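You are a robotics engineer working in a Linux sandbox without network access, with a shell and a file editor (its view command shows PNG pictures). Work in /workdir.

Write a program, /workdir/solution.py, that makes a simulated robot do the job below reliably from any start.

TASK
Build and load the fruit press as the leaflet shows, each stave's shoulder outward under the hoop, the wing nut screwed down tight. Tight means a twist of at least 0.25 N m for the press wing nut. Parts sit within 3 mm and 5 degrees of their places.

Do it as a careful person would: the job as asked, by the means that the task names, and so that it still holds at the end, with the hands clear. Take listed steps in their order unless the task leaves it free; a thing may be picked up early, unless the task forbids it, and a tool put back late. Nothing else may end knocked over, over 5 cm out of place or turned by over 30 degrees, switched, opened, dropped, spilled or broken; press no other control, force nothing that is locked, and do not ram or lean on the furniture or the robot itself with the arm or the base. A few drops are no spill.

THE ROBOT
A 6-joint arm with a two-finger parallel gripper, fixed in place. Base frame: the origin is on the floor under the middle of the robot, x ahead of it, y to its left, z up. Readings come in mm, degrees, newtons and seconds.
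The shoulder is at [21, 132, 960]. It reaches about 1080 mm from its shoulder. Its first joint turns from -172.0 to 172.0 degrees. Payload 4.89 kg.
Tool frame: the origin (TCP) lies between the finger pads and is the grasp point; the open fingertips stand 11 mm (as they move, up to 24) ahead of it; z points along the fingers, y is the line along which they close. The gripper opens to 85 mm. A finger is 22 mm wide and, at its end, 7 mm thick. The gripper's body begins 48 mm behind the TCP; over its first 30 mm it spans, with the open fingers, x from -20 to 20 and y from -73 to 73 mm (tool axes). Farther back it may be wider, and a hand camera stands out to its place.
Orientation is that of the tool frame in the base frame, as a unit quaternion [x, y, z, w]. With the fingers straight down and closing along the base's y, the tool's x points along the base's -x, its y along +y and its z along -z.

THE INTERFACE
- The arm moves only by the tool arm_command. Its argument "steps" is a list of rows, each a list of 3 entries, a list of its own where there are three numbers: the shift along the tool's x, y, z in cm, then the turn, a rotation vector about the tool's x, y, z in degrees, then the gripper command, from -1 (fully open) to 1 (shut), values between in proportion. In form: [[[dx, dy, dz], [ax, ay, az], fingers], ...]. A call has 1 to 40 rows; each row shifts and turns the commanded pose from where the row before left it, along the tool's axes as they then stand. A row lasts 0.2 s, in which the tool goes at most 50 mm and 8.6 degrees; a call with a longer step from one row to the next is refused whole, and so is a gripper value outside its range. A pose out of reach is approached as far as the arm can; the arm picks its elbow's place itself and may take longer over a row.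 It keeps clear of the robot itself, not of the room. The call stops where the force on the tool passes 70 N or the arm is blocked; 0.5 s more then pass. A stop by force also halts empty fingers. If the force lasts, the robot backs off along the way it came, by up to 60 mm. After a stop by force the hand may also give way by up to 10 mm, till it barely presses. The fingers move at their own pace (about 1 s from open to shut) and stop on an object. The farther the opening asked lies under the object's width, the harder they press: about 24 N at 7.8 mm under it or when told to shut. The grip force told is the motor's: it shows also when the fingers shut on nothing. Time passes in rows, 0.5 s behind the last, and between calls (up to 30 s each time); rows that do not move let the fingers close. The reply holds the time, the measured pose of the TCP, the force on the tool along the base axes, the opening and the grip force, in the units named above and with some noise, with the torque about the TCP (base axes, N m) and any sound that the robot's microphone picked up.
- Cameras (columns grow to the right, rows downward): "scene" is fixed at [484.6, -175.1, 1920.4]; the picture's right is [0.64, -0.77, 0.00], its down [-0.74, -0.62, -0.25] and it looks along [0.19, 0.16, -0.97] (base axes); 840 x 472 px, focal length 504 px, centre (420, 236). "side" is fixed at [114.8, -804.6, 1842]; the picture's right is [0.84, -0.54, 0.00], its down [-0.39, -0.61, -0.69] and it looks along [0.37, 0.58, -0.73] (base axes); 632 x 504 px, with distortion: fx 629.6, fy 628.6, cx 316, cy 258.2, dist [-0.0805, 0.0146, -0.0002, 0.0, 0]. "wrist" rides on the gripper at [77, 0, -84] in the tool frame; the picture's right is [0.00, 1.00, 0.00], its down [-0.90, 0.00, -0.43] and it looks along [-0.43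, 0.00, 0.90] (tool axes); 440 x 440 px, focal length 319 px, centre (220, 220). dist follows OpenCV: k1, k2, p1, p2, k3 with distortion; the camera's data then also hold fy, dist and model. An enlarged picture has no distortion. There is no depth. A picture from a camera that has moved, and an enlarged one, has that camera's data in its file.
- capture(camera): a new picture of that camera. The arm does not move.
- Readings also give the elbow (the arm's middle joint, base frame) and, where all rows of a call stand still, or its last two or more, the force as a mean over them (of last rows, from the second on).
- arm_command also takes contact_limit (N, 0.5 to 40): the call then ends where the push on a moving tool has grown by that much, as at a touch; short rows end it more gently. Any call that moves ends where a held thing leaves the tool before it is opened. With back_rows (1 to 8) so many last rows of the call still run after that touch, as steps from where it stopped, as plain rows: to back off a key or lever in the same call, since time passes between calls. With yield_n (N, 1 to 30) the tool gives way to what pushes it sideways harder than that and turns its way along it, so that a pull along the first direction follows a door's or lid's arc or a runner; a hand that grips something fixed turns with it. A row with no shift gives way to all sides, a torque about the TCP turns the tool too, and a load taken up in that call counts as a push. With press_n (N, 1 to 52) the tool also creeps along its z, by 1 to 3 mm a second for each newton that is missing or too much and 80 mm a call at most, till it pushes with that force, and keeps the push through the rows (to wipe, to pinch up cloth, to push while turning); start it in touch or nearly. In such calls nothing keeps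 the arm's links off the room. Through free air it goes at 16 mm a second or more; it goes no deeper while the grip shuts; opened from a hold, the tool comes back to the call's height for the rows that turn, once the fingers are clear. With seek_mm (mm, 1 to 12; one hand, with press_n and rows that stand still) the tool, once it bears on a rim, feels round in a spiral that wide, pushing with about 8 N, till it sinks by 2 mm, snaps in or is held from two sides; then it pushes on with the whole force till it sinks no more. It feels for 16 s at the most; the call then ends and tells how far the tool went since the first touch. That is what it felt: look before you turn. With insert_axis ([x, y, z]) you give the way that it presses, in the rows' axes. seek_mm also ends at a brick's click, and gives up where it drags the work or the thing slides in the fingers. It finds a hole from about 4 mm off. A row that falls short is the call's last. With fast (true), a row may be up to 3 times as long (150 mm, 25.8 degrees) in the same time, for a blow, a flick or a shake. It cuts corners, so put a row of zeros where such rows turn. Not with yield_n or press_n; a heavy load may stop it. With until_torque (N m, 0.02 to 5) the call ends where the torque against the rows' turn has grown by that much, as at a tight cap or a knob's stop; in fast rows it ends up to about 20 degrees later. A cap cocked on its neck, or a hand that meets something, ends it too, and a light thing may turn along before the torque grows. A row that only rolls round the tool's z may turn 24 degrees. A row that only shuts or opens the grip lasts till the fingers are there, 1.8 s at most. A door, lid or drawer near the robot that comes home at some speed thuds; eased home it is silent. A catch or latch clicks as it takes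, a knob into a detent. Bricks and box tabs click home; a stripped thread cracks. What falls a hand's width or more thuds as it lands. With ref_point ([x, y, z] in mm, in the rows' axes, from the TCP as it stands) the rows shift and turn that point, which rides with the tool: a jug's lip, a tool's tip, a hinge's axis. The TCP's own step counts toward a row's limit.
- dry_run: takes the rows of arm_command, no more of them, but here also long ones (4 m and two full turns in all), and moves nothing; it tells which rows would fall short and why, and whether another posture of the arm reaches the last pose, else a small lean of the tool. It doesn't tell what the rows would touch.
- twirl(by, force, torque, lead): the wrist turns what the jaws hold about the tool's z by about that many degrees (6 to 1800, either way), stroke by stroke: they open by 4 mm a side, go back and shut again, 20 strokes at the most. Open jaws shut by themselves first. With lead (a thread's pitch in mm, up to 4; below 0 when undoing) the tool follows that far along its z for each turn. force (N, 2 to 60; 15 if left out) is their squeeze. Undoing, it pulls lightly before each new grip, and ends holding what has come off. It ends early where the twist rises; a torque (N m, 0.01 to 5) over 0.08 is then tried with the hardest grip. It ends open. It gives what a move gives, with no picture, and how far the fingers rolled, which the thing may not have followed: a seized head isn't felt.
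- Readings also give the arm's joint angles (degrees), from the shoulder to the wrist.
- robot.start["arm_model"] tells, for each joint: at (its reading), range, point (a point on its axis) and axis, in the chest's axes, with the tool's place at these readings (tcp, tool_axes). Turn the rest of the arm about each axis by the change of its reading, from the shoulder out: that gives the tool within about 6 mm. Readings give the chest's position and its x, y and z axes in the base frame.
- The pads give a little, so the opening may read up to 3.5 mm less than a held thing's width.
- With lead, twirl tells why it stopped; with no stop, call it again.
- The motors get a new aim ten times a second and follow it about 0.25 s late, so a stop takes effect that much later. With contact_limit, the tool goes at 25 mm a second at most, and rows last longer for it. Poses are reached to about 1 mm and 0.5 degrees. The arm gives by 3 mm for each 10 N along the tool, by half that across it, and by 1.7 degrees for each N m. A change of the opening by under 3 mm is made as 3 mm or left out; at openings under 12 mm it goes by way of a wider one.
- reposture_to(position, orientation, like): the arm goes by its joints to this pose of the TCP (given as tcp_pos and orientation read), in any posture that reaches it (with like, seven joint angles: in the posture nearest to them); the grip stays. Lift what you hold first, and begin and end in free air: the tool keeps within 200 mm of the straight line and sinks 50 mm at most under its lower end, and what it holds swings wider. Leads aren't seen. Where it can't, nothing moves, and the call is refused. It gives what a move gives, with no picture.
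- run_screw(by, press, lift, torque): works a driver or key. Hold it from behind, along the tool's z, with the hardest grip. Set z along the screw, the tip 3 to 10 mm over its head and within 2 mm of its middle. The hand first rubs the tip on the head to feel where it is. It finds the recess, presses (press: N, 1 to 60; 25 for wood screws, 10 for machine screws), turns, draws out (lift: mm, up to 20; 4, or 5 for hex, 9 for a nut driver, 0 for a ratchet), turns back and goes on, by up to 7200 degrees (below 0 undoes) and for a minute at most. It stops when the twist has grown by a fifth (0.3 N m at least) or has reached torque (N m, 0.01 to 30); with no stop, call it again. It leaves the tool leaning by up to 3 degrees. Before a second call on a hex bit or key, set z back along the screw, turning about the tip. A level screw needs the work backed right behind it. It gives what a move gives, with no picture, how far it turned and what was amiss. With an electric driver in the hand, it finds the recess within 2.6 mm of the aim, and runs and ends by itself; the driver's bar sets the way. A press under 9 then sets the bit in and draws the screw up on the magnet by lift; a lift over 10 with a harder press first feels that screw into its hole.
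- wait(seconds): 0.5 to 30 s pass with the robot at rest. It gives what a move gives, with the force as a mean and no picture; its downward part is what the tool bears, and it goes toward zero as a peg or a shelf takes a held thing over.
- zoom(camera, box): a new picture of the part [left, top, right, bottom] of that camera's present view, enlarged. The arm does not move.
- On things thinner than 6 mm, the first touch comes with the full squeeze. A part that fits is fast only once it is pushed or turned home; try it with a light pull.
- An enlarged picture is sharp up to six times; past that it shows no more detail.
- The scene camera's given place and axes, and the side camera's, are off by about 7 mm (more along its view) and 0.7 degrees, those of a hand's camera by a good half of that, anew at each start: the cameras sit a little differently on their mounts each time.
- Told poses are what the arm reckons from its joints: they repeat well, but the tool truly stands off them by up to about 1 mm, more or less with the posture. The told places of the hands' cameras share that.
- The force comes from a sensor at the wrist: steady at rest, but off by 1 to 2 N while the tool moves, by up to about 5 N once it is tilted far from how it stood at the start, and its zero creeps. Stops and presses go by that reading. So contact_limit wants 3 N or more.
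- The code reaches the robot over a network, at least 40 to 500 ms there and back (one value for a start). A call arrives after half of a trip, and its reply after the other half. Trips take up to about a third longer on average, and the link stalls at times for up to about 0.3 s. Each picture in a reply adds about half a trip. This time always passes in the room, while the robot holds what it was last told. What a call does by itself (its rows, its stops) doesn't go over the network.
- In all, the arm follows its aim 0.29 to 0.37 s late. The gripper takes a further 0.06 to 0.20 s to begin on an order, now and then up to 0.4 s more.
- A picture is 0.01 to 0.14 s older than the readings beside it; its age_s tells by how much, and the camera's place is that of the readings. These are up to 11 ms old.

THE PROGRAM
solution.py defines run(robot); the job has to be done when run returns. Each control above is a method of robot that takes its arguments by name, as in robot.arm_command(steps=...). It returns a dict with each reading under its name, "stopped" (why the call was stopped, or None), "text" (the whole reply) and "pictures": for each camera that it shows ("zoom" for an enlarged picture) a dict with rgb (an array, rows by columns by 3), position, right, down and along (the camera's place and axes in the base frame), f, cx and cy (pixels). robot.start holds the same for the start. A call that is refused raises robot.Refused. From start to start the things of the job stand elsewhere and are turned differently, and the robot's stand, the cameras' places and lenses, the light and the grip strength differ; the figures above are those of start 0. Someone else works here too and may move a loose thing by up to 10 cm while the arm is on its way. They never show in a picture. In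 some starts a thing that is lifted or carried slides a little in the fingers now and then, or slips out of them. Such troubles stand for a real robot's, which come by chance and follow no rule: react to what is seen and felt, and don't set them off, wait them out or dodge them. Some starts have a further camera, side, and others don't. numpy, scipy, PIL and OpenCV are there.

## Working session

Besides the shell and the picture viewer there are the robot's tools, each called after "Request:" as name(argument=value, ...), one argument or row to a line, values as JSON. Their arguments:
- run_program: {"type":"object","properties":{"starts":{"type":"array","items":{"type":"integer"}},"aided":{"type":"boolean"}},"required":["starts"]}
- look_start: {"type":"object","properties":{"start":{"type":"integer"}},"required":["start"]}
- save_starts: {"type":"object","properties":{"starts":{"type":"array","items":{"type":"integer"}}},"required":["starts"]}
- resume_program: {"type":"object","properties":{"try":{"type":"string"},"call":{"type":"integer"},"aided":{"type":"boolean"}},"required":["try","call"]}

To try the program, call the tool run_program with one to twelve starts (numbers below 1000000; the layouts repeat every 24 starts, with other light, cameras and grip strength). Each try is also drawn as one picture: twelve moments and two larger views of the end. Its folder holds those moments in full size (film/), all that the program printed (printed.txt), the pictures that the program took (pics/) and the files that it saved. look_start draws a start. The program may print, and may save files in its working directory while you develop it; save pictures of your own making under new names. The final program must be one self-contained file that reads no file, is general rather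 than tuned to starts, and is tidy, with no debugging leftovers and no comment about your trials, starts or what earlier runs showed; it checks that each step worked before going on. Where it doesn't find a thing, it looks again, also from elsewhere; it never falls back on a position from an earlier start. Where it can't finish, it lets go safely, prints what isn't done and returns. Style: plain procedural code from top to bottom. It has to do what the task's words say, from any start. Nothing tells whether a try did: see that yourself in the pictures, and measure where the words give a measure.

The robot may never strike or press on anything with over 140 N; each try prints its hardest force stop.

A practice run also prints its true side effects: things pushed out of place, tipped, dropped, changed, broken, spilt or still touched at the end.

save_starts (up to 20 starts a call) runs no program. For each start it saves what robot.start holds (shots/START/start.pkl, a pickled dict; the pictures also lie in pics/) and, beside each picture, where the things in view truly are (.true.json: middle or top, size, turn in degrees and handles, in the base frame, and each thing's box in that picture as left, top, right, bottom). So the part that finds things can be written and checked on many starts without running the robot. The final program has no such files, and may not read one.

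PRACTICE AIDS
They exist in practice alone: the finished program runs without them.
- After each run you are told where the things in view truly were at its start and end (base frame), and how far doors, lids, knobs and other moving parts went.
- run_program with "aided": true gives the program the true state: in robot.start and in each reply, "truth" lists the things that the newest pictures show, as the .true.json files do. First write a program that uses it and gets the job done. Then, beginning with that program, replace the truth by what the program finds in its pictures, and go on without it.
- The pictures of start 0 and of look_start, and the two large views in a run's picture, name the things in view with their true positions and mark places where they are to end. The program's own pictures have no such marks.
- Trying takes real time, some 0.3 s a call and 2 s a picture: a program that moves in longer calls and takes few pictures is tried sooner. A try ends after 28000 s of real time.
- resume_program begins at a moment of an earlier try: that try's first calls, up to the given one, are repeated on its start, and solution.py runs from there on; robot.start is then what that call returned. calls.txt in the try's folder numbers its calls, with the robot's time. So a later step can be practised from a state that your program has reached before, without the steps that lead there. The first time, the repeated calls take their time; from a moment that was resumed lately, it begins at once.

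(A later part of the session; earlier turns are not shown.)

```bash
cd /workdir; cat src/a_head.py src/b_shapes.py src/c_arm.py
```

```text
"""Builds and loads the fruit press in the order of its leaflet.

The wrist camera surveys the table and is calibrated on the press base. Every part is
then looked at again, gripped, measured in the hand, set down by touch and checked.
Lengths are in mm and angles in degrees; a pose is a 4 x 4 matrix in the robot's base frame,
turned so that x points at the table.
"""
import itertools
from collections import Counter

import cv2
import numpy as np
from scipy import ndimage
from scipy.spatial import ConvexHull, KDTree
from scipy.spatial.transform import Rotation

ORIGIN = np.zeros(3)
UP = np.array([0.0, 0.0, 1.0])

# The press. Its frame lies on the basket floor, at the spindle, with x along the rib.
FLOOR_OVER_TABLE = 42.0
POCKET_DEPTH = 16.0
SPINDLE_TOP = 136.0
SHOULDER = 78.0
THREAD_LEAD_IN = 5.0

# The leaflet's steps: the kind of part, how deep it sinks in, and each place and turn in the press's frame.
STEPS = {
    "the pulp bundles": ("pulp bundle", POCKET_DEPTH, [((0, 29.5, 0), 90), ((0, -29.5, 0), 270)]),
    "the boards": ("board", 0, [((0, 31, 62), 90), ((0, -31, 62), 270)]),
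    "the staves": ("stave", POCKET_DEPTH, [((64 * np.cos(np.radians(yaw)), 64 * np.sin(np.radians(yaw)), 0), yaw)
                                           for yaw in range(18, 360, 36)]),
    "the hoop": ("hoop", 25, [((0, 0, SHOULDER), 90)]),
    "the lower blocks": ("block", 0, [((21, 0, 76), 90), ((-21, 0, 76), 90)]),
    "the upper blocks": ("block", 0, [((0, 21, 98), 0), ((0, -21, 98), 0)]),
    "the wing nut": ("wing nut", THREAD_LEAD_IN, [((0, 0, SPINDLE_TOP - THREAD_LEAD_IN), 0)]),
}

# Groups of kinds: those that are never moved, that look alike, and that may stand in numbers.
FIXTURES = ("base", "spindle", "leaflet", "rack")
HALF_MOONS = ("pulp bundle", "board")
CROWD = ("pulp bundle", "stave", "block", "wing nut")

# The pitch and roll in which things may rest on the table.
UPRIGHT = [(0, 0)]
NUT_ON_SIDE = 113
LYING = {"pulp bundle": [(90, 0), (-90, 0)], "board": [(0, 0), (90, 0), (-90, 0)],
         "stave": [(90, 0), (-90, 0), (0, 90)], "wing nut": [(0, 180), (0, NUT_ON_SIDE)]}

# The arm swings to its right as far as the robot's mast, and farther with its elbow under the mast's head.
MAST_SWING, MAST_SLOPE, MAST_HEAD = 107.0, 0.14, 1330.0

# The wrist camera in the tool frame.
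CAMERA_PLACE = np.array([77.0, 0.0, -83.0])
CAMERA_AXES = np.array([[0.0, 1.0, 0.0], [-0.9027, 0.0, -0.4303], [-0.4303, 0.0, 0.9027]])
CAMERA_TILT = 25.5
CAMERA_FOCAL = 318.9
CAMERA_SIZE = 440

# How far a fit may move a pose, along and round its three axes.
MOUNT_SPREAD = (4.0, 4.0, 7.0, 0.5, 0.5, 0.5)
STANDING = (8.0, 8.0, 0.02, 0.01, 0.01, 30.0)
STACKED = (4.0, 4.0, 0.5, 0.5, 0.5, 6.0)
SEATED = (0.3, 0.3, 6.0, 1.0, 1.0, 1.0)
TUMBLED = (15.0, 15.0, 15.0, 20.0, 20.0, 20.0)

# Colours against the table's: log(R/G), log(B/G) and the range of the log of the brightness.
COLOURS = {"table": [(0.0, 0.0, -0.42, 0.2)], "dark": [(0.02, 0.01, -9.0, -0.62)],
           "white": [(0.05, -0.05, 0.1, 9.0)], "red": [(0.58, -0.02, -9.0, 9.0)],
           "pale": [(0.11, -0.18, -0.9, 9.0), (0.18, -0.27, 0.0, 9.0)],
           "oak": [(0.28, -0.37, -9.0, 0.1)], "brown": [(0.29, -0.2, -9.0, -0.15)]}
WOODS = ("pale", "oak", "brown")
# The colours that a known thing of a colour accounts for, where that is more than its own.
ACCOUNTS_FOR = {"oak": ("oak", "brown"), "white": ("white", "pale", "red", "brown"), "steel": ("dark",)}

CELL = 4.0  # of the grid in which things are sought
FARTHEST = 1130.0  # from the robot, for a part
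FULLY_OPEN = 85.0
RELEASE = 7.0  # by which the fingers open to let go
MOST_LEAN = 60.7  # of the fingers from straight down
LEAST_GAP = 0.4  # for the hand in the press
ROOM_TO_TAKE = 2.5  # for the hand on the table
TOUCH = 6.0  # N
TIGHT = 0.4  # N m
STROKE_START, STROKE_END = -130.0, 130.0  # the last joint's angles in turning the nut
FEELERS = ((0, 0), (0, 0), (2, 0), (-2, 0), (0, 1.6), (0, -1.6))  # shifts that are tried to find a seat


# ---------------------------------------------------------------- poses

def pose_from(rotation, place=ORIGIN):
    result = np.eye(4)
    result[:3, :3], result[:3, 3] = rotation.as_matrix(), place
    return result


def pose(place=ORIGIN, yaw=0.0, pitch=0.0, roll=0.0):
    return pose_from(Rotation.from_euler("ZYX", [yaw, pitch, roll], degrees=True), place)


def tool_pose(place, yaw=0.0, lean=0.0):
    """Fingers down; yaw points away from the camera, and the fingers lean that way."""
    return pose(place, yaw, 180.0 - lean)


def inverse(frame):
    return np.linalg.inv(frame)


def apply(frame, points):
    return np.asarray(points, float) @ frame[:3, :3].T + frame[:3, 3]


def shifted(frame, shift):
    result = frame.copy()
    result[:3, 3] += shift
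    return result


def nudged(frame, change):
    """The frame moved along and turned about its own axes by six numbers."""
    return frame @ pose_from(Rotation.from_rotvec(change[3:], degrees=True), change[:3])


def turn_between(first, second):
    return Rotation.from_matrix(first[:3, :3].T @ second[:3, :3]).as_rotvec(degrees=True)


def blend(first, second, share):
    result = nudged(first, np.r_[0, 0, 0, share * turn_between(first, second)])
    return shifted(result, share * (second[:3, 3] - first[:3, 3]))


def heading(vector):
    return float(np.degrees(np.arctan2(vector[1], vector[0])))


def direction(angle):
    return np.array([np.cos(np.radians(angle)), np.sin(np.radians(angle)), 0.0])


def wrapped(angle, period=360.0):
    return (angle + period / 2) % period - period / 2


def norm(vectors):
    return np.sqrt(np.einsum("...i,...i", vectors, vectors))


# ---------------------------------------------------------------- shapes

def prism(outline, *heights):
    return np.array([(x, y, z) for z in heights for x, y in outline], float)


def oblong(left, right, half):
    return [(x, y) for x in (left, right) for y in (-half, half)]


def arc(radius, first=0.0, last=360.0, count=25, middle=0.0):
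    return [(middle + radius * direction(angle)[0], radius * direction(angle)[1])
            for angle in np.linspace(first, last, count)]


def half_moon(radius, gap, middle, *heights):
    """A disc's part beyond a chord; the origin lies that middle's way from the disc's centre."""
    angle = np.degrees(np.arccos(gap / radius))
    return prism(arc(radius, -angle, angle, 13, -middle), *heights)


def ball(radius, middle):
    return np.vstack([prism(arc(radius * direction(angle)[0], count=13), radius * direction(angle)[1])
                      for angle in range(-75, 76, 30)]) + middle


def surface_points(pieces, spacing):
    points = []
    for piece in pieces:
        for a, b, c in piece[ConvexHull(piece).simplices]:
            count = int(np.ceil(max(norm([b - a, c - b, a - c])) / spacing))
            i, j = np.triu_indices(count + 1)
            points.append(a + np.outer(i, b - a) / count + np.outer(count - j, c - a) / count)
    points = np.vstack(pieces + points)
    return points[np.unique(np.round(points / (0.7 * spacing)), axis=0, return_index=True)[1]]


def outside(planes, points):
    """About how far points lie outside the convex pieces with these faces; below zero within them."""
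    return np.min([(points @ plane[:, :3].T + plane[:, 3]).max(1) for plane in planes], axis=0)


def shape(colour, count, pieces, turns=(), spacing=4.0):
    """A kind of thing: convex pieces that stand on z = 0, and the turns that leave it looking the same."""
    corners = np.vstack(pieces)
    middle = (corners.min(0) + corners.max(0)) / 2
    surface = surface_points(pieces, spacing)
    chance = np.random.default_rng(0)
    cloud = chance.uniform(corners.min(0) - 10, corners.max(0) + 10, (6000, 3))
    planes = [ConvexHull(piece).equations for piece in pieces]
    depth = outside(planes, cloud)
    return {"colour": colour, "count": count, "pieces": pieces, "corners": corners, "middle": middle,
            "radius": norm(corners - middle).max(), "surface": surface, "spacing": spacing, "planes": planes,
            "inner": cloud[depth < 0][:50], "shell": cloud[(depth > 4) & (depth < 10) & (cloud[:, 2] > 0)][:70],
            "twins": [pose(middle, *turn) @ pose(-middle) for turn in ((0, 0, 0), *turns)]}


FLIP = [(0, 0, 180)]
TONGUE = oblong(-6.7, 1.4, 14.8) + [(2.7, -7.5), (3.1, 0), (2.7, 7.5)]
SHAPES = {
    "base": shape("red", 1, [prism(arc(95, count=49), 28, 52), prism(arc(80.5, count=11), 52, 58),
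                             prism(oblong(-122, -121, 8.5) + oblong(-91, -90, 16.5), 33, 42)]
                  + [apply(pose(yaw=angle), piece) for angle in (0, 120, 240)
                     for piece in (prism(oblong(70, 114, 12), 0, 7), prism(oblong(66, 86, 10), 7, 28))],
                  spacing=5),
    "spindle": shape("steel", 1, [prism(arc(7, count=13), 0, SPINDLE_TOP)], spacing=3),
    "leaflet": shape("white", 1, [np.vstack([prism(oblong(0, 8, 210), 0), prism(oblong(160, 168, 210), 248)])],
                     spacing=8),
    "rack": shape("brown", 1, [prism(oblong(-53, 53, 116), 0, 24)], spacing=5),
    "pulp bundle": shape("pale", 2, [np.vstack([half_moon(47.3, 10.3, 29.5, 0, 60),
                                                half_moon(50, 9, 29.5, 8, 52)])], FLIP),
    "board": shape("pale", 2, [half_moon(53, 8.6, 31, 1, 13)], FLIP),
    "stave": shape("oak", 10, [
        np.vstack([prism(oblong(-5.3, 5.3, 13.4), 0), prism(oblong(-6.7, 6.7, 14.8), 1, SHOULDER)]),
        np.vstack([prism(TONGUE, SHOULDER, 95.6), prism(oblong(-6.7, -3, 14.8), 103.0)])]),
    "hoop": shape("dark", 1, [prism(arc(68.4, angle, angle + 15, 2) + arc(72.4, angle, angle + 15, 2), 0, 18)
                              for angle in range(0, 360, 15)]
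                  + [prism(oblong(71 * side, 94 * side, 7), 0, 18) for side in (-1, 1)], FLIP),
    "block": shape("brown", 4, [prism(oblong(-38.6, 38.6, 10.7), 0.3, 21.7)], [(0, 0, 90), (0, 0, 180), (0, 0, 270)]),
    "wing nut": shape("red", 1, [prism(arc(30), 0, 7.5), prism(arc(18.1), 7.5, 36),
                                 ball(9.3, (-54, 0, 27.5)), ball(9.3, (54, 0, 27.5))]
                      + [np.vstack([prism(arc(6, count=13, middle=22), 0),
                                    prism(arc(6, count=13, middle=27.5), end)])[:, ::-1] for end in (-54, 54)]),
}


def base_edges():
    """Points on the edges of the base's bright top faces, each with the way that leads off its face."""
    edges = [(89.5 * way + 52 * UP, -way) for way in map(direction, range(0, 360, 4))]
    for angle in range(18, 360, 36):
        out, along = direction(angle), direction(angle + 90)
        for apothem, side, spread in ((76.6, 1, 1.5), (71.3, -1, 1), (56.7, 1, 1), (52.4, -1, 1)):
            edges += [(apothem * out + spread * step * along + 58 * UP, side * out) for step in range(-12, 13, 4)]
        edges += [(step * out + 15.25 * side * along + 58 * UP, -side * along)
                  for step in range(60, 70, 3) for side in (-1, 1)]
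    edges += [(np.array([step * end, 5.5 * side, 50]), np.array([0, side, 0]))
              for step in range(15, 46, 3) for end in (-1, 1) for side in (-1, 1)]
    edges += [(5 * way + (FLOOR_OVER_TABLE + SPINDLE_TOP) * UP, way) for way in map(direction, range(0, 360, 10))]
    return np.array(edges).transpose(1, 0, 2)


BASE_EDGES = base_edges()


def hand_boxes(width):
    """The gripper and its camera at an opening, as the low and high corners of boxes in the tool frame."""
    tip, half = fingertip(width), width / 2
    finger = [((-11, half, tip - 38), (11, half + 7, tip)),
              ((-11, half + 7, tip - 38), (11, half + 14, tip - 12)),
              ((-14, half, -48), (14, min(half + 32, 74), tip - 35)),
              ((-19.5, half - 4, -48), (19.5, half + 16, tip - 39))]
    other = [((x, -far, z), (wide, -near, deep)) for (x, near, z), (wide, far, deep) in finger]
    body = [((-20, -62 - width / 7, -84), (20, 62 + width / 7, -48)), ((-39, -39, -200), (39, 39, -80)),
            ((-58, -18, -115), (-37, 18, -77)), ((37, -14, -115), (102, 14, -76))]
    return np.array(finger + other + body, float)


def box_corners(box):
    return np.array(list(itertools.product(*box.T)))


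# ---------------------------------------------------------------- the arm

def measure_arm(start):
    """Link lengths from the arm model that the robot reports."""
    model = start["arm_model"]
    point, across = np.array(model["point"]), np.array(model["axis"][1])

    def span(first, second):
        step = point[second] - point[first]
        return norm(step - across * (step @ across))

    return {"axis": point[0] + start["chest position"], "upper": span(1, 3), "fore": span(3, 4),
            "wrist": span(4, 6) ** 2 - ((point[6] - point[5]) @ model["axis"][6]) ** 2,
            "side": (point[6] - point[0]) @ across,
            "hand": (model["tcp"] - point[5]) @ model["axis"][6], "roll": model["range"][6][1], "front": 0.0}


def posture(arm, tool):
    """Where the arm's joints lie for a tool pose, the reach and the swing that are left, and the last joint's angle."""
    along = tool[:3, 2]
    knuckle = tool[:3, 3] - arm["hand"] * along
    offset = knuckle - arm["axis"]
    swing = heading(offset) - np.degrees(np.arcsin(min(1.0, arm["side"] / norm(offset[:2]))))
    across = direction(swing + 90)
    out = np.cross(along, across)
    out /= norm(out)
    wrist = knuckle - np.sqrt(arm["wrist"]) * out
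    reach = wrist - arm["side"] * across - arm["axis"]
    length = norm(reach)
    foot = (length ** 2 + arm["upper"] ** 2 - arm["fore"] ** 2) / (2 * length)
    rise = np.sqrt(max(0.0, arm["upper"] ** 2 - foot ** 2))
    elbow = arm["axis"] + (foot * reach + rise * np.cross(reach, across)) / length
    roll = np.degrees(np.arctan2(along @ np.cross(tool[:3, 0], out), -tool[:3, 0] @ out))
    limit = MAST_SWING + MAST_SLOPE * max(0.0, MAST_HEAD - elbow[2])
    return {"joints": np.array([elbow, arm["axis"] + reach, wrist, knuckle]), "roll": roll,
            "spare": arm["upper"] + arm["fore"] - length, "swing": wrapped(swing - arm["front"]) + limit}


def reachable(arm, tool, spare=4.0):
    stance = posture(arm, tool)
    return stance["spare"] > spare and stance["swing"] > 0 and abs(stance["roll"]) < arm["roll"] - 3


def grip_command(width):
    return float(np.clip(1 - 2 * width / FULLY_OPEN, -1, 1))


def fingertip(width):
    """How far the fingertips stand ahead of the TCP at an opening."""
    return np.sqrt(57.5 ** 2 - (width / 2 - 5.5) ** 2) - 33


def take_reading(job, reply):
    job["tool"] = job["frame"] @ pose_from(Rotation.from_quat(reply["orientation"]), reply["tcp_pos"])
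    job["width"] = reply["grip_width"]
    job["twist"] = reply["wrist_torque"][2]
    return reply


def turn_frame(job, angle):
    """Turns the frame that the program works in about the robot's middle."""
    turn = pose(yaw=-angle)
    for name in ("frame", "tool", "aim"):
        job[name] = turn @ job[name]
    job["arm"].update(axis=apply(turn, job["arm"]["axis"]), front=job["arm"]["front"] - angle)
    return turn


def move(job, path, step=45.0, **options):
    """Leads the tool through a list of poses. False where it touched something or fell short."""
    stops = [job["aim"]]
    for goal in path:
        start = stops[-1]
        count = int(np.ceil(max(norm(goal[:3, 3] - start[:3, 3]) / step, norm(turn_between(start, goal)) / 8, 1)))
        stops += [blend(start, goal, (k + 1) / count) for k in range(count)]
    stops.append(stops[-1])
    for first in range(0, len(stops) - 1, 40):
        part = stops[first:first + 41]
        rows = [[((inverse(a) @ b)[:3, 3] / 10).tolist(), turn_between(a, b).tolist(),
                 grip_command(job["opening"])] for a, b in zip(part, part[1:])]
        reply = take_reading(job, job["robot"].arm_command(steps=rows, **options))
        if reply["stopped"] or "out of reach" in reply["text"]:
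            if "left the tool" in reply["text"]:
                set_grip(job, 0)
            job["aim"] = job["tool"]
            return False
        job["aim"] = part[-1]
    if not options:
        gap = norm(job["tool"][:3, 3] - job["aim"][:3, 3])
        job["aim"] = blend(job["aim"], job["tool"], 1.0 if gap > 3 else 0.3)
    return True


def set_grip(job, opening):
    job["opening"] = opening
    rows = [[[0, 0, 0], [0, 0, 0], grip_command(opening)]] * 2
    take_reading(job, job["robot"].arm_command(steps=rows))


def swing_path(arm, start, goal):
    """Poses from one place in free air to another, turning the way that the last joint allows."""
    ends = [frame[:3, 3] - arm["axis"] for frame in (start, goal)]
    rolls = [posture(arm, frame)["roll"] for frame in (start, goal)]
    swings = [heading(end) for end in ends]
    plain = [pose(yaw=-swing) @ nudged(frame, [0, 0, 0, 0, 0, -roll])
             for frame, swing, roll in zip((start, goal), swings, rolls)]
    count = int(max(norm(ends[1] - ends[0]) / 42, abs(rolls[1] - rolls[0] - swings[1] + swings[0]) / 7)) + 1
    path = []
    for share in np.arange(1, count) / count:
        swing, roll, radius, height = np.array([1 - share, share]) @ [
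            [swing, roll, norm(end[:2]), end[2]] for swing, roll, end in zip(swings, rolls, ends)]
        frame = nudged(pose(yaw=swing) @ blend(*plain, share), [0, 0, 0, 0, 0, roll])
        frame[:3, 3] = arm["axis"] + radius * direction(swing) + height * UP
        path.append(drawn_in(arm, frame))
    return path + [goal]


def drawn_in(arm, tool, spare=4.0):
    """The pose, pulled toward the robot and away from its mast as far as it takes to be within reach."""
    while True:
        stance, outward = posture(arm, tool), heading(tool[:3, 3] - arm["axis"])
        if stance["spare"] < spare:
            tool = shifted(tool, (stance["spare"] - spare - 0.5) * direction(outward))
        elif stance["swing"] < 0:
            tool = shifted(tool, 4 * direction(outward + 90))
        else:
            return tool
```

```bash
cd /workdir; cat src/d_cam.py src/e_fit.py
```

```text
# ---------------------------------------------------------------- pictures

def take_view(job, target=None, radius=None):
    """A wrist picture; with a target, one that is enlarged to show that radius round it."""
    if target is None:
        picture = job["robot"].capture(camera="wrist")["pictures"]["wrist"]
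    else:
        seen = CAMERA_AXES @ (apply(inverse(job["tool"]), target) - CAMERA_PLACE)
        half = int(np.clip(radius * CAMERA_FOCAL / seen[2], 40, CAMERA_SIZE / 2 - 10))
        middle = np.clip(CAMERA_SIZE / 2 + CAMERA_FOCAL * seen[:2] / seen[2], half, CAMERA_SIZE - half)
        box = [int(value) + side * half for side in (-1, 1) for value in middle]
        picture = job["robot"].zoom(camera="wrist", box=box)["pictures"]["zoom"]
    axes = np.transpose([picture["right"], picture["down"], picture["along"]])
    view = {"told": job["frame"] @ pose_from(Rotation.from_matrix(axes), picture["position"]),
            "f": picture["f"], "centre": np.array([picture["cx"], picture["cy"]]) - 0.5,
            "rgb": picture["rgb"], "tool": job["tool"], "width": job["width"]}
    return prepare_view(job, view)


def log_colours(rgb):
    red, green, blue = np.log(cv2.GaussianBlur(rgb.astype(np.float32), (0, 0), 0.8) + 3).transpose(2, 0, 1)
    return np.dstack([red - green, blue - green, green])


def prepare_view(job, view):
    """Adds the true camera, the part of the picture that the hand leaves clear, and the colours; glare may be pale."""
    view["camera"] = nudged(view["told"], job["mount"])
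    boxes = [box_corners(box) for box in hand_boxes(view["width"])[:8]]
    for box in boxes:
        box[:, 1] = np.copysign(np.maximum(abs(box[:, 1]), view["width"] / 2), box[:, 1].sum())
    boxes = [apply(view["tool"], box) for box in boxes]
    view["clear"] = 1 - cv2.dilate(hull_mask(view, boxes), np.ones((9, 9))).astype(np.float32)
    view["height"] = np.zeros_like(view["clear"])
    tints = log_colours(view["rgb"])
    view["brightness"] = tints[..., 2] + 0.6 * tints[..., 0]
    tints[..., :2] -= job["cast"]
    table = tints[..., 2][(norm(tints[..., :2]) < 0.03) & (view["clear"] > 0) & (tints[..., 2] > 4)]
    tints[..., 2] -= np.percentile(table, 55) if len(table) > 4000 else 5.0
    tints[..., :2] += np.maximum(tints[..., :1] - 0.6, 0) * np.float32([-1, 0.2])
    a, b, level = tints.transpose(2, 0, 1)
    costs = {}
    for name, samples in COLOURS.items():
        cost = np.min([(a - red) ** 2 + (b - blue) ** 2 + 0.16 * (level - level.clip(low, high)) ** 2
                       for red, blue, low, high in samples], axis=0)
        costs[name] = cv2.morphologyEx(cost, cv2.MORPH_CLOSE, np.ones((5, 5))) if name in ("pale", "brown") else cost
    least = np.min(list(costs.values()), axis=0)
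    odds = {name: np.exp((least - cost) / 0.005) for name, cost in costs.items()}
    view["colours"] = {name: value / sum(odds.values()) for name, value in odds.items()}
    glare = np.clip((view["rgb"][..., 1].astype(np.float32) - 240) / 10, 0, 1)
    view["colours"]["pale"] = np.maximum(view["colours"]["pale"], glare)
    view["tints"], view["likeness"] = tints * np.float32([1, 1, 0.25]), {}
    return view


def hull_mask(view, pieces):
    mask = np.zeros(view["rgb"].shape[:2], np.uint8)
    for piece in pieces:
        hull = cv2.convexHull(project(view, piece).clip(-9000, 9000).astype(np.float32))
        cv2.fillConvexPoly(mask, np.round(hull * 16).astype(np.int32), 1, shift=4)
    return mask


def project(view, points):
    seen = (points - view["camera"][:3, 3]) @ view["camera"][:3, :3]
    return view["centre"] + view["f"] * seen[..., :2] / np.maximum(seen[..., 2:], 1.0)


def in_sight(view, points):
    """Whether points lie in the picture, and neither behind the hand nor behind a known thing."""
    pixels = project(view, points)
    return (sample(view["clear"], pixels) > 0.9) & (sample(view["height"], pixels) < points[:, 2] + 8)


def sample(image, pixels):
    """The image's values at a list or a table of pixel places."""
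    if not len(pixels):
        return np.zeros(pixels.shape[:-1] + image.shape[2:])
    values = cv2.remap(image, pixels.reshape(len(pixels), -1, 2).astype(np.float32), None, cv2.INTER_LINEAR)
    return values.reshape(pixels.shape[:-1] + image.shape[2:])


# ---------------------------------------------------------------- fitting shapes to pictures

def middle_of(thing):
    return apply(thing["pose"], SHAPES[thing["kind"]]["middle"])


def points_of(thing):
    return apply(thing["pose"], SHAPES[thing["kind"]]["surface"])


def pieces_of(thing):
    return [apply(thing["pose"], piece) for piece in SHAPES[thing["kind"]]["pieces"]]


def stands(thing):
    return thing["pose"][2, 2] > 0.99


def score_of(thing):
    return thing["score"]


def scale_at(view, place):
    """Pixels for each mm at a place."""
    return view["f"] / max(30.0, (place - view["camera"][:3, 3]) @ view["camera"][:3, 2])


def outline(thing, view):
    """Points along a thing's silhouette, and the outward direction in the picture at each."""
    pieces, points, normals = pieces_of(thing), [], []
    for piece in pieces:
        pixels = project(view, piece)
        order = cv2.convexHull(pixels.astype(np.float32), returnPoints=False)[:, 0]
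        onward = np.append(order[1:], order[0])
        sides = pixels[onward] - pixels[order]
        lengths = norm(sides)
        ends = np.cumsum(lengths)
        marks = np.arange(2.0, ends[-1], max(3.0, ends[-1] / 120))
        index = np.searchsorted(ends, marks)
        share = ((ends[index] - marks) / lengths[index])[:, None]
        points.append(share * piece[order[index]] + (1 - share) * piece[onward[index]])
        normals.append(sides[index, ::-1] * (1, -1) / lengths[index, None])
    points, normals = np.vstack(points), np.vstack(normals)
    outer = sample(hull_mask(view, pieces), project(view, points) + 2.5 * normals) == 0
    return points[outer], normals[outer]


def kindred(colour, view):
    """How well each pixel suits a colour, or one that it may take on in strong light or in shade."""
    return sum(view["colours"][other] for other in (WOODS if colour in WOODS else [colour]))


def likeness(name, view):
    """An image of the tints, and of how well each pixel suits a kind of thing."""
    colour = SHAPES[name]["colour"]
    if colour not in view["likeness"]:
        suits = cv2.dilate(2 * kindred(colour, view) + view["colours"][colour], np.ones((3, 3)))
        view["likeness"][colour] = np.dstack([view["tints"], suits])
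    return view["likeness"][colour]


def silhouette_edges(thing, view):
    return *outline(thing, view), likeness(thing["kind"], view)


def top_edges(thing, view):
    """The base's top faces, which are told from what lies round them by their brightness."""
    points, ways = apply(thing["pose"], BASE_EDGES[0]), BASE_EDGES[1] @ thing["pose"][:3, :3].T
    pixels = project(view, points)
    normals = (project(view, points + np.cross(UP, ways)) - pixels)[:, ::-1] * (-1, 1)
    normals *= np.sign(np.sum((project(view, points + ways) - pixels) * normals, axis=1))[:, None]
    return points, normals / norm(normals)[:, None], view["brightness"]


def find_edges(view, points, normals, image, reach, step):
    """Where the image falls most along each normal, and by how much."""
    offsets = np.arange(-reach - step, reach + step + 0.1, 0.5)
    lines = project(view, points)[:, None] + normals[:, None] * offsets[:, None]
    profile = np.cumsum(sample(image, lines), axis=1)
    span = int(2 * step)
    inner = (profile[:, span:-span] - profile[:, :-2 * span]) / span
    outer = (profile[:, 2 * span:] - profile[:, span:-span]) / span
    falls = inner - outer if image.ndim == 2 else inner[..., 3] * norm((inner - outer)[..., :3])
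    offsets = offsets[span:-span] + 0.25
    best = np.argmax(falls * (1 - 0.3 * (offsets / reach) ** 2), axis=1)
    found = project(view, points) + normals * offsets[best][:, None]
    clear = np.minimum(*(sample(view["clear"], found + side * step * normals) for side in (-1, 1))) > 0.9
    return found, np.where(clear & (best > 0) & (best < len(offsets) - 1), falls[np.arange(len(best)), best], 0)


def fit(thing, views, spread, reaches, edges=silhouette_edges, mount=None, about=None):
    """Moves a thing's pose till its edges lie on those in the pictures.

    spread tells how far it may move along and round the axes of about; reaches, how far off edges are
    sought in each round. With mount, the camera's error is fitted too, and returned.
    """
    about = pose(middle_of(thing)) if about is None else about
    start = inverse(about) @ thing["pose"]
    spread = np.r_[spread, MOUNT_SPREAD if mount is not None else []]
    change = np.r_[np.zeros(6), mount if mount is not None else []]
    for reach in reaches:
        found = []
        for view in views:
            points, normals, image = edges(thing, view)
            scale = scale_at(view, middle_of(thing))
            pixels, falls = find_edges(view, points, normals, image, max(1.5, reach * scale), max(2.0, scale))
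            keep = (falls > 0.15) & in_sight(view, points)
            found.append((view, points[keep], normals[keep] / scale, pixels[keep], np.minimum(falls[keep], 0.5)))
        weight = np.concatenate([entry[-1] for entry in found])
        back = inverse(thing["pose"])

        def gaps(values):
            shift = nudged(about, values[:6]) @ start @ back
            for view in views if mount is not None else []:
                view["camera"] = nudged(view["told"], values[6:])
            return np.concatenate([np.sum((project(view, apply(shift, points)) - pixels) * normals, axis=1)
                                   for view, points, normals, pixels, _ in found])

        slopes = np.array([gaps(change + 0.01 * unit) for unit in np.eye(len(change))])
        now = gaps(change)
        slopes, step = (slopes - now) / 0.01, np.zeros(len(change))
        for _ in range(5):
            trust = weight / (1 + ((now + step @ slopes) / (0.25 * reach + 0.15)) ** 2) / (0.2 * reach) ** 2
            step = -np.linalg.solve((slopes * trust) @ slopes.T + np.diag(spread ** -2.0),
                                    (slopes * trust) @ now + change / spread ** 2)
        change += step
        gaps(change)
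        thing["pose"] = nudged(about, change[:6]) @ start
    return change[6:]
```

```bash
cd /workdir; cat src/f_find.py
```

```text
# ---------------------------------------------------------------- finding things

def evidence(views, images, low, high, cell):
    """For each cell of a box, the mean of the images over the views that show it."""
    count = np.ceil((np.array(high) - low) / cell).astype(int) + 1
    total = np.zeros((count[2], count[0], count[1], 2), np.float32)
    for view, image in zip(views, images):
        lens = np.array([[view["f"], 0, view["centre"][0]], [0, view["f"], view["centre"][1]], [0, 0, 1]])
        lens = lens @ inverse(view["camera"])[:3]
        for height, layer in zip(low[2] + cell * np.arange(count[2]), total):
            shown = view["clear"] * (view["height"] < height + 4)
            warp = lens @ [[0, cell, low[0]], [cell, 0, low[1]], [0, 0, height], [0, 0, 1]]
            layer += cv2.warpPerspective(cv2.merge([image * shown, shown]), warp, layer.shape[1::-1],
                                         flags=cv2.WARP_INVERSE_MAP + cv2.INTER_LINEAR)
    return (total[..., 0] / np.maximum(total[..., 1], 1.7)).transpose(1, 2, 0)


def height_map(thing, view):
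    """For each pixel, the height at which it meets a thing; zero where it doesn't."""
    heights, points = np.zeros_like(view["clear"]), points_of(thing)
    pixels = np.round(project(view, points)).astype(int)[:, ::-1]
    inside = np.all((pixels >= 0) & (pixels < heights.shape), axis=1)
    np.maximum.at(heights, tuple(pixels[inside].T), np.float32(points[inside, 2]))
    size = 2 * int(SHAPES[thing["kind"]]["spacing"] * scale_at(view, middle_of(thing))) + 3
    return cv2.morphologyEx(heights, cv2.MORPH_CLOSE, np.ones((size, size))) * hull_mask(view, pieces_of(thing))


def cover(things, views, *ignored):
    """Marks in each view how high the known things stand that it shows, and which colours they account for."""
    for view in views:
        view["height"], front = np.zeros_like(view["clear"]), np.full(view["clear"].shape, -1, np.int8)
        shown = [thing for thing in things if not any(thing is other for other in ignored)
                 and in_sight(view, points_of(thing)[::20]).any()]
        for number, thing in enumerate(shown):
            heights = height_map(thing, view)
            front[heights > view["height"]] = number
            if thing["kind"] != "leaflet":
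                view["height"] = np.maximum(view["height"], heights)
        colours = [SHAPES[thing["kind"]]["colour"] for thing in shown]
        view["known"] = {name: cv2.dilate(np.uint8([name in ACCOUNTS_FOR.get(colour, [colour]) for colour in colours]
                                                   + [False])[front], np.ones((5, 5))) for name in COLOURS}


def judge(thing, views):
    """How much of a thing's outline and surface the pictures bear out, and how much of it they show."""
    kind = SHAPES[thing["kind"]]
    hits, fills, sights = [], [], 0.0
    for view in views:
        points, normals, image = silhouette_edges(thing, view)
        scale, shown = scale_at(view, middle_of(thing)), in_sight(view, points)
        found, falls = find_edges(view, points, normals, image, 2.5 * max(1.0, scale), max(2.0, scale))
        misses = norm(found - project(view, points)) / max(1.1, 0.9 * scale)
        hits.append((np.minimum(falls / 0.2, 1) / (1 + misses ** 4))[shown])
        points = apply(thing["pose"], kind["inner"])
        suits = (view["colours"][kind["colour"]] + kindred(kind["colour"], view)) / 2
        fills.append(sample(suits, project(view, points))[in_sight(view, points)])
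        sights += shown.mean() if len(shown) else 0.0
    match, fill = (sum(map(np.sum, part)) / (sum(map(len, part)) + 1) for part in (hits, fills))
    thing.update(score=match * min(1.0, fill / 0.7), fill=fill, sights=sights)
    return thing["score"]


def over_press(job, places):
    return norm(places[..., :2] - job["press"][:2, 3]) < 80


def in_press(job, thing):
    return over_press(job, middle_of(thing))


def rest_height(job, name, feet):
    """The height that a thing would rest on with its foot near each place: the table's, or its own in the press."""
    levels = np.array([job["table"]] + [job["press"][2, 3] + places[0][0][2]
                                        for kind, _, places in STEPS.values() if kind == name])
    return levels[abs(feet[..., 2:] - levels).argmin(-1) * over_press(job, feet)]


def guess_pose(job, name, volume, low, seed, attitudes):
    """A random search round a seed for the pose that best fills the volume: at rest in an attitude, or any."""
    kind, chance = SHAPES[name], job["chance"]
    inner, shell = len(kind["inner"]), len(kind["shell"])
    probes = (np.vstack([kind["inner"], kind["shell"]]) - kind["middle"]).astype(np.float32)
    weights = np.repeat([1 / inner, -0.7 / shell], [inner, shell])
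    count, axes = (1500 * len(attitudes), UP) if attitudes else (8000, np.ones(3))
    if attitudes:
        angles = np.c_[chance.uniform(0, 360, count), chance.choice(attitudes, count)]
        turns = Rotation.from_euler("ZYX", angles, degrees=True)
    else:
        turns = Rotation.random(count, chance)
    places = seed - turns.apply(chance.choice(kind["inner"], count) - kind["middle"])
    lever = 12 if name == "stave" and attitudes == UPRIGHT else kind["radius"]
    for jitter in (6.0, 4.0, 3.0, 2.0, 1.0, 0.0):
        matrices = turns.as_matrix().astype(np.float32)
        feet = places + np.outer((matrices[:, 2] @ (kind["corners"] - kind["middle"]).T).min(1), UP)
        level = rest_height(job, name, feet) if attitudes else np.maximum(feet[:, 2], job["table"] - 3)
        places[:, 2] += level - feet[:, 2]
        cells = np.round(((matrices @ probes.T).transpose(0, 2, 1) + (places - low)[:, None]) / CELL).astype(int)
        merits = volume[tuple(cells.clip(0, np.array(volume.shape) - 1).transpose(2, 0, 1))] @ weights
        order = np.argsort(-merits)
        result = pose_from(turns[order[0]], places[order[0]])
        keep = np.repeat(order[:count // 60], 20)
        places = places[keep] + chance.normal(0, jitter, (len(keep), 3))
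        turns = Rotation.from_rotvec(chance.normal(0, jitter / lever, (len(keep), 3)) * axes) * turns[keep]
    return result @ pose(-kind["middle"])


def best_fit(name, guesses, views, spread, reaches):
    """Fits each guess of a thing's pose to the pictures and gives the best outcome."""
    tries = [{"kind": name, "pose": guess} for guess in guesses]
    for thing in tries:
        fit(thing, views, spread, reaches)
        judge(thing, views)
    return max(tries, key=score_of)


def let_down(job, name, frame):
    """A thing's pose, raised or lowered till it rests."""
    foot = frame[2, 3] if frame[2, 2] > 0.99 else apply(frame, SHAPES[name]["corners"])[:, 2].min()
    return shifted(frame, (rest_height(job, name, np.r_[apply(frame, SHAPES[name]["middle"])[:2], foot]) - foot) * UP)


def laid_flat(job, name, frame):
    """The nearest pose in which a thing rests with one of its axes upright."""
    kind, axis = SHAPES[name], np.abs(frame[2, :3]).argmax()
    level = pose_from(Rotation.align_vectors([UP], [frame[:3, axis] * np.sign(frame[2, axis])])[0]) @ frame
    return let_down(job, name, shifted(level, apply(frame, kind["middle"]) - apply(level, kind["middle"])))


def lies_flat(job, thing, slack):
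    """Whether a thing rests flat, to within some mm and degrees."""
    flat = laid_flat(job, thing["kind"], thing["pose"])
    height = middle_of(thing)[2] - apply(flat, SHAPES[thing["kind"]]["middle"])[2]
    return abs(height) < slack and norm(turn_between(flat, thing["pose"])) < 2 * slack


def name_top(thing, before):
    """Of a thing's poses that look the same, takes the upright one, or else the nearest to a pose from before."""
    thing["pose"] = max((thing["pose"] @ twin for twin in SHAPES[thing["kind"]]["twins"]),
                        key=lambda frame: 4 * frame[2, 2] + np.sum(frame[:3, :3] * before[:3, :3]))


def settle(job, name, guess, views, resting):
    """The best fit of a rough pose, or of one that it could be mistaken for; if resting, a flat one only."""
    kind, thing = SHAPES[name], {"kind": name, "pose": guess, "score": 0.0}
    reaches = (12, 8, 5, 3, 2) if name == "rack" else (7, 5, 3, 2, 1.5)

    def variants(frame, step):
        yaws = {"stave": range(0, 360, step), "hoop": range(-20, 21, 10), "wing nut": range(-40, 41, 20)}.get(name, [0])
        rolls = (0, 180) if name == "stave" and frame[2, 2] < 0.9 else (0,)
        return [frame @ pose(kind["middle"], yaw, 0, roll) @ pose(-kind["middle"]) for yaw in yaws for roll in rolls]

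    if not resting:
        thing = best_fit(name, variants(guess, 90), views, TUMBLED, (10, 7) + reaches)
    if lies_flat(job, thing, 12):
        flat = laid_flat(job, name, thing["pose"])
        guesses = variants(flat, 45) if flat[2, 2] > 0.9 else [laid_flat(job, name, one) for one in variants(flat, 90)]
        flat = best_fit(name, guesses, views, STANDING, reaches)
        if name in HALF_MOONS and flat["pose"][2, 2] > 0.9 and flat["score"] < 0.75 < flat["fill"] + 0.15:
            guesses = [flat["pose"] @ pose(yaw=yaw) for yaw in range(0, 360, 45)]
            flat = best_fit(name, guesses, views, STANDING, (10,) + reaches)
        thing = flat if flat["score"] > thing["score"] - (0.14 if in_press(job, flat) else 0.07) else thing
    name_top(thing, guess)
    return thing


def showing(views, place, most=4):
    """The views that show a place best."""
    def merit(view):
        pixel = project(view, place)
        return sample(view["clear"], pixel[None])[0] * scale_at(view, place) * (1 - norm(pixel - 220) / 500)
    return sorted((view for view in views if merit(view) > 0), key=merit, reverse=True)[:most]


def short_of(job, names):
    """Those of the kinds of which not all are known."""
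    return [name for name in names if sum(thing["kind"] == name for thing in job["things"]) < SHAPES[name]["count"]]


def unknown_volume(views, colour, low, high):
    """Where the views show a colour; what known things account for counts less."""
    return evidence(views, [view["colours"][colour] * (1 - np.float32(0.6) * view["known"][colour])
                            for view in views], low, high, CELL)


def seeds_of(job, views, name, low, high):
    """The places in a box that most look like a piece of an unknown thing of a kind, best first."""
    volume = unknown_volume(views, SHAPES[name]["colour"], low, high)
    merit = ndimage.uniform_filter(volume, 3)
    if name != "rack":
        merit -= 0.7 * np.maximum(ndimage.uniform_filter(volume, (25, 25, 1)) - 0.4, 0)
    best = merit.max(2)
    cells = np.argwhere((best == ndimage.maximum_filter(best, 7)) & (best > 0.55))
    cells = cells[np.argsort(-best[tuple(cells.T)])]
    seeds = low + CELL * np.c_[cells, merit.argmax(2)[tuple(cells.T)]]
    return seeds[on_table(job, seeds) & (norm(seeds[:, :2] - job["arm"]["axis"][:2]) < FARTHEST)]


def search(job, views, names, seeds, upright, patience):
    """Adds things of these kinds, all of one colour, that the views show at the seeds."""
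    colour, tried = SHAPES[names[0]]["colour"], []
    for seed in seeds:
        if len(tried) == patience or not (short_of(job, names) or upright and not tried and names[0] in CROWD):
            return
        near = showing(views, seed, 5)
        fresh = [sample(view["colours"][colour] * (1 - view["known"][colour]), project(view, seed[None]))[0]
                 for view in near if in_sight(view, seed[None])]
        if (sum(fresh) < max(0.8, 0.4 * len(fresh)) or any(norm(seed - place) < 30 for place in tried)
                or over_press(job, seed) and not short_of(job, names)):
            continue
        span = 2 * SHAPES[names[0]]["radius"] + 10
        low = np.r_[seed[:2] - span, job["table"] + 2]
        volume = unknown_volume(near, colour, low, np.r_[seed[:2] + span, seed[2] + 100])
        tries = [(name, attitudes) for name in (names if upright else short_of(job, names))
                 for attitudes in ([UPRIGHT] if upright else [[one] for one in LYING.get(name, UPRIGHT)] + [None])]
        thing = max((settle(job, name, guess_pose(job, name, volume, low, seed, attitudes), near, upright)
                     for name, attitudes in tries), key=score_of)
        least = 0.5 if short_of(job, [thing["kind"]]) and (upright or in_press(job, thing)) else 0.6
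        if thing["score"] > least and thing["sights"] > 1.1 and could_lie_so(job, thing):
            job["things"].append(thing)
            cover(job["things"], views)
        else:
            tried.append(seed)


def could_lie_so(job, thing):
    """Whether a thing has its room to itself and something to rest on."""
    kind, points, back = SHAPES[thing["kind"]], points_of(thing), inverse(thing["pose"])
    for other in job["things"]:
        inner = apply(inverse(back @ other["pose"]), kind["inner"])
        fixed = "place" in other or other["kind"] == "spindle" and thing["kind"] != "wing nut"
        if (np.mean(outside(SHAPES[other["kind"]]["planes"], inner) < 0) > 0.3
                or fixed and outside(kind["planes"], apply(back, points_of(other))).min() < -6):
            return False
    others = apply(back, around(obstacles(job), middle_of(thing), kind["radius"] + 10))
    return points[:, 2].min() < job["table"] + 10 or len(others) > 0 and outside(kind["planes"], others).min() < 8


def on_table(job, points, margin=15.0):
    return (points[..., :2] @ job["edges"][:, :2].T + job["edges"][:, 2]).max(-1) < -margin


def patches(views, images, low, high, cell=5.0):
    """The patches at the height of low in which the images are bright, as lists of places, largest first."""
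    bright = evidence(views, images, low, (*high[:2], low[2]), cell)[..., 0] > 0.5
    labels, count = ndimage.label(ndimage.binary_opening(bright, iterations=2))
    return sorted((np.argwhere(labels == k + 1) * cell + low[:2] for k in range(count)), key=len, reverse=True)


def map_table(job, views, low, high):
    """Finds the table's edges, and the leaflet by the long edge that it stands on."""
    bare = [np.float32((norm(view["tints"][..., :2]) < 0.035) & (view["tints"][..., 2] > -0.2)) for view in views]
    job["bare"] = np.vstack([patch for patch in patches(views, bare, low, high) if len(patch) > 100])
    job["edges"] = ConvexHull(job["bare"]).equations
    cover(job["things"], views)
    paper = patches(views, [view["colours"]["white"] for view in views], low, high)
    paper = [patch[on_table(job, patch, 0)] for patch in paper]
    paper = np.vstack([np.zeros((0, 2))] + [patch for patch in paper if len(patch) > 200])
    if len(paper):
        corners = cv2.approxPolyDP(cv2.convexHull(paper.astype(np.float32)), 12, True)[:, 0]
        sides = corners - np.roll(corners, -1, axis=0)
        front = np.argmax(sides[:, 1])
        place = (*(corners[front] - sides[front] / 2), job["table"])
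        leaflet = {"pose": pose(place, heading(sides[front]) - 90)}
        along = [pose((0, offset, 0)) for offset in range(-160, 161, 40)]
        for steps in (along, [pose((x, 0, 0), yaw) for x in (-40, -20, 0) for yaw in (-9, 0, 9)], along):
            guesses = [leaflet["pose"] @ step for step in steps]
            leaflet = best_fit("leaflet", guesses, views, (20, 30, 1, 0.5, 0.5, 10), (25, 15, 10, 6, 4))
        job["things"].append(leaflet)


def find_things(job, views, low, high, patience):
    """Looks in a box for what is not known yet: first for things that stand, then for any that have tumbled."""
    cover(job["things"], views)
    for upright in (True, False):
        for names in (["rack"], ["pulp bundle", "board"], ["stave"], ["block"], ["wing nut"], ["hoop"]):
            if short_of(job, names) and (upright or names[0] != "rack") or upright and names[0] in CROWD:
                search(job, views, names, seeds_of(job, views, names[0], low, high), upright, patience)


def refresh(job, thing, views):
    """Fits a known thing anew, and forgets it where the views don't bear it out."""
    name, flat = thing["kind"], lies_flat(job, thing, 1.5)
    guess = laid_flat(job, name, thing["pose"]) if flat else thing["pose"]
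    spread = STANDING if flat else STACKED if guess[2, 2] > 0.998 else TUMBLED
    found = best_fit(name, [guess], views, spread, (4, 2, 1.5, 1))
    if found["sights"] < 1.2:
        return
    if found["score"] < 0.85 or spread == TUMBLED or flat and not (thing.get("sure") and guess[2, 2] > 0.9):
        found = max(found, settle(job, name, guess, views, flat), key=score_of)
    if found["score"] < 0.8:
        free = best_fit(name, [found["pose"]], views, TUMBLED, (7, 5, 3, 2, 1.5))
        found = free if free["score"] > found["score"] + (0.15 if in_press(job, thing) else 0.1) else found
    thing.update(found, sure=found["score"] > 0.75)
    if found["score"] < (0.4 if name == "hoop" or in_press(job, thing) else 0.5):
        forget(job, thing)


def look_again(job, views, low, high, patience):
    """Brings what is known of the loose things in a box up to date."""
    for thing in [thing for thing in job["things"] if is_loose(thing)]:
        place = middle_of(thing)
        if np.all((place > low) & (place < high)) and (near := showing(views, place)):
            cover(job["things"], near, thing)
            refresh(job, thing, near)
    find_things(job, views, low, high, patience)


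def is_loose(thing):
    return thing["kind"] not in FIXTURES and "place" not in thing


def is_known(job, thing):
    return any(thing is other for other in job["things"])


def forget(job, thing):
    job["things"] = [other for other in job["things"] if other is not thing]
```

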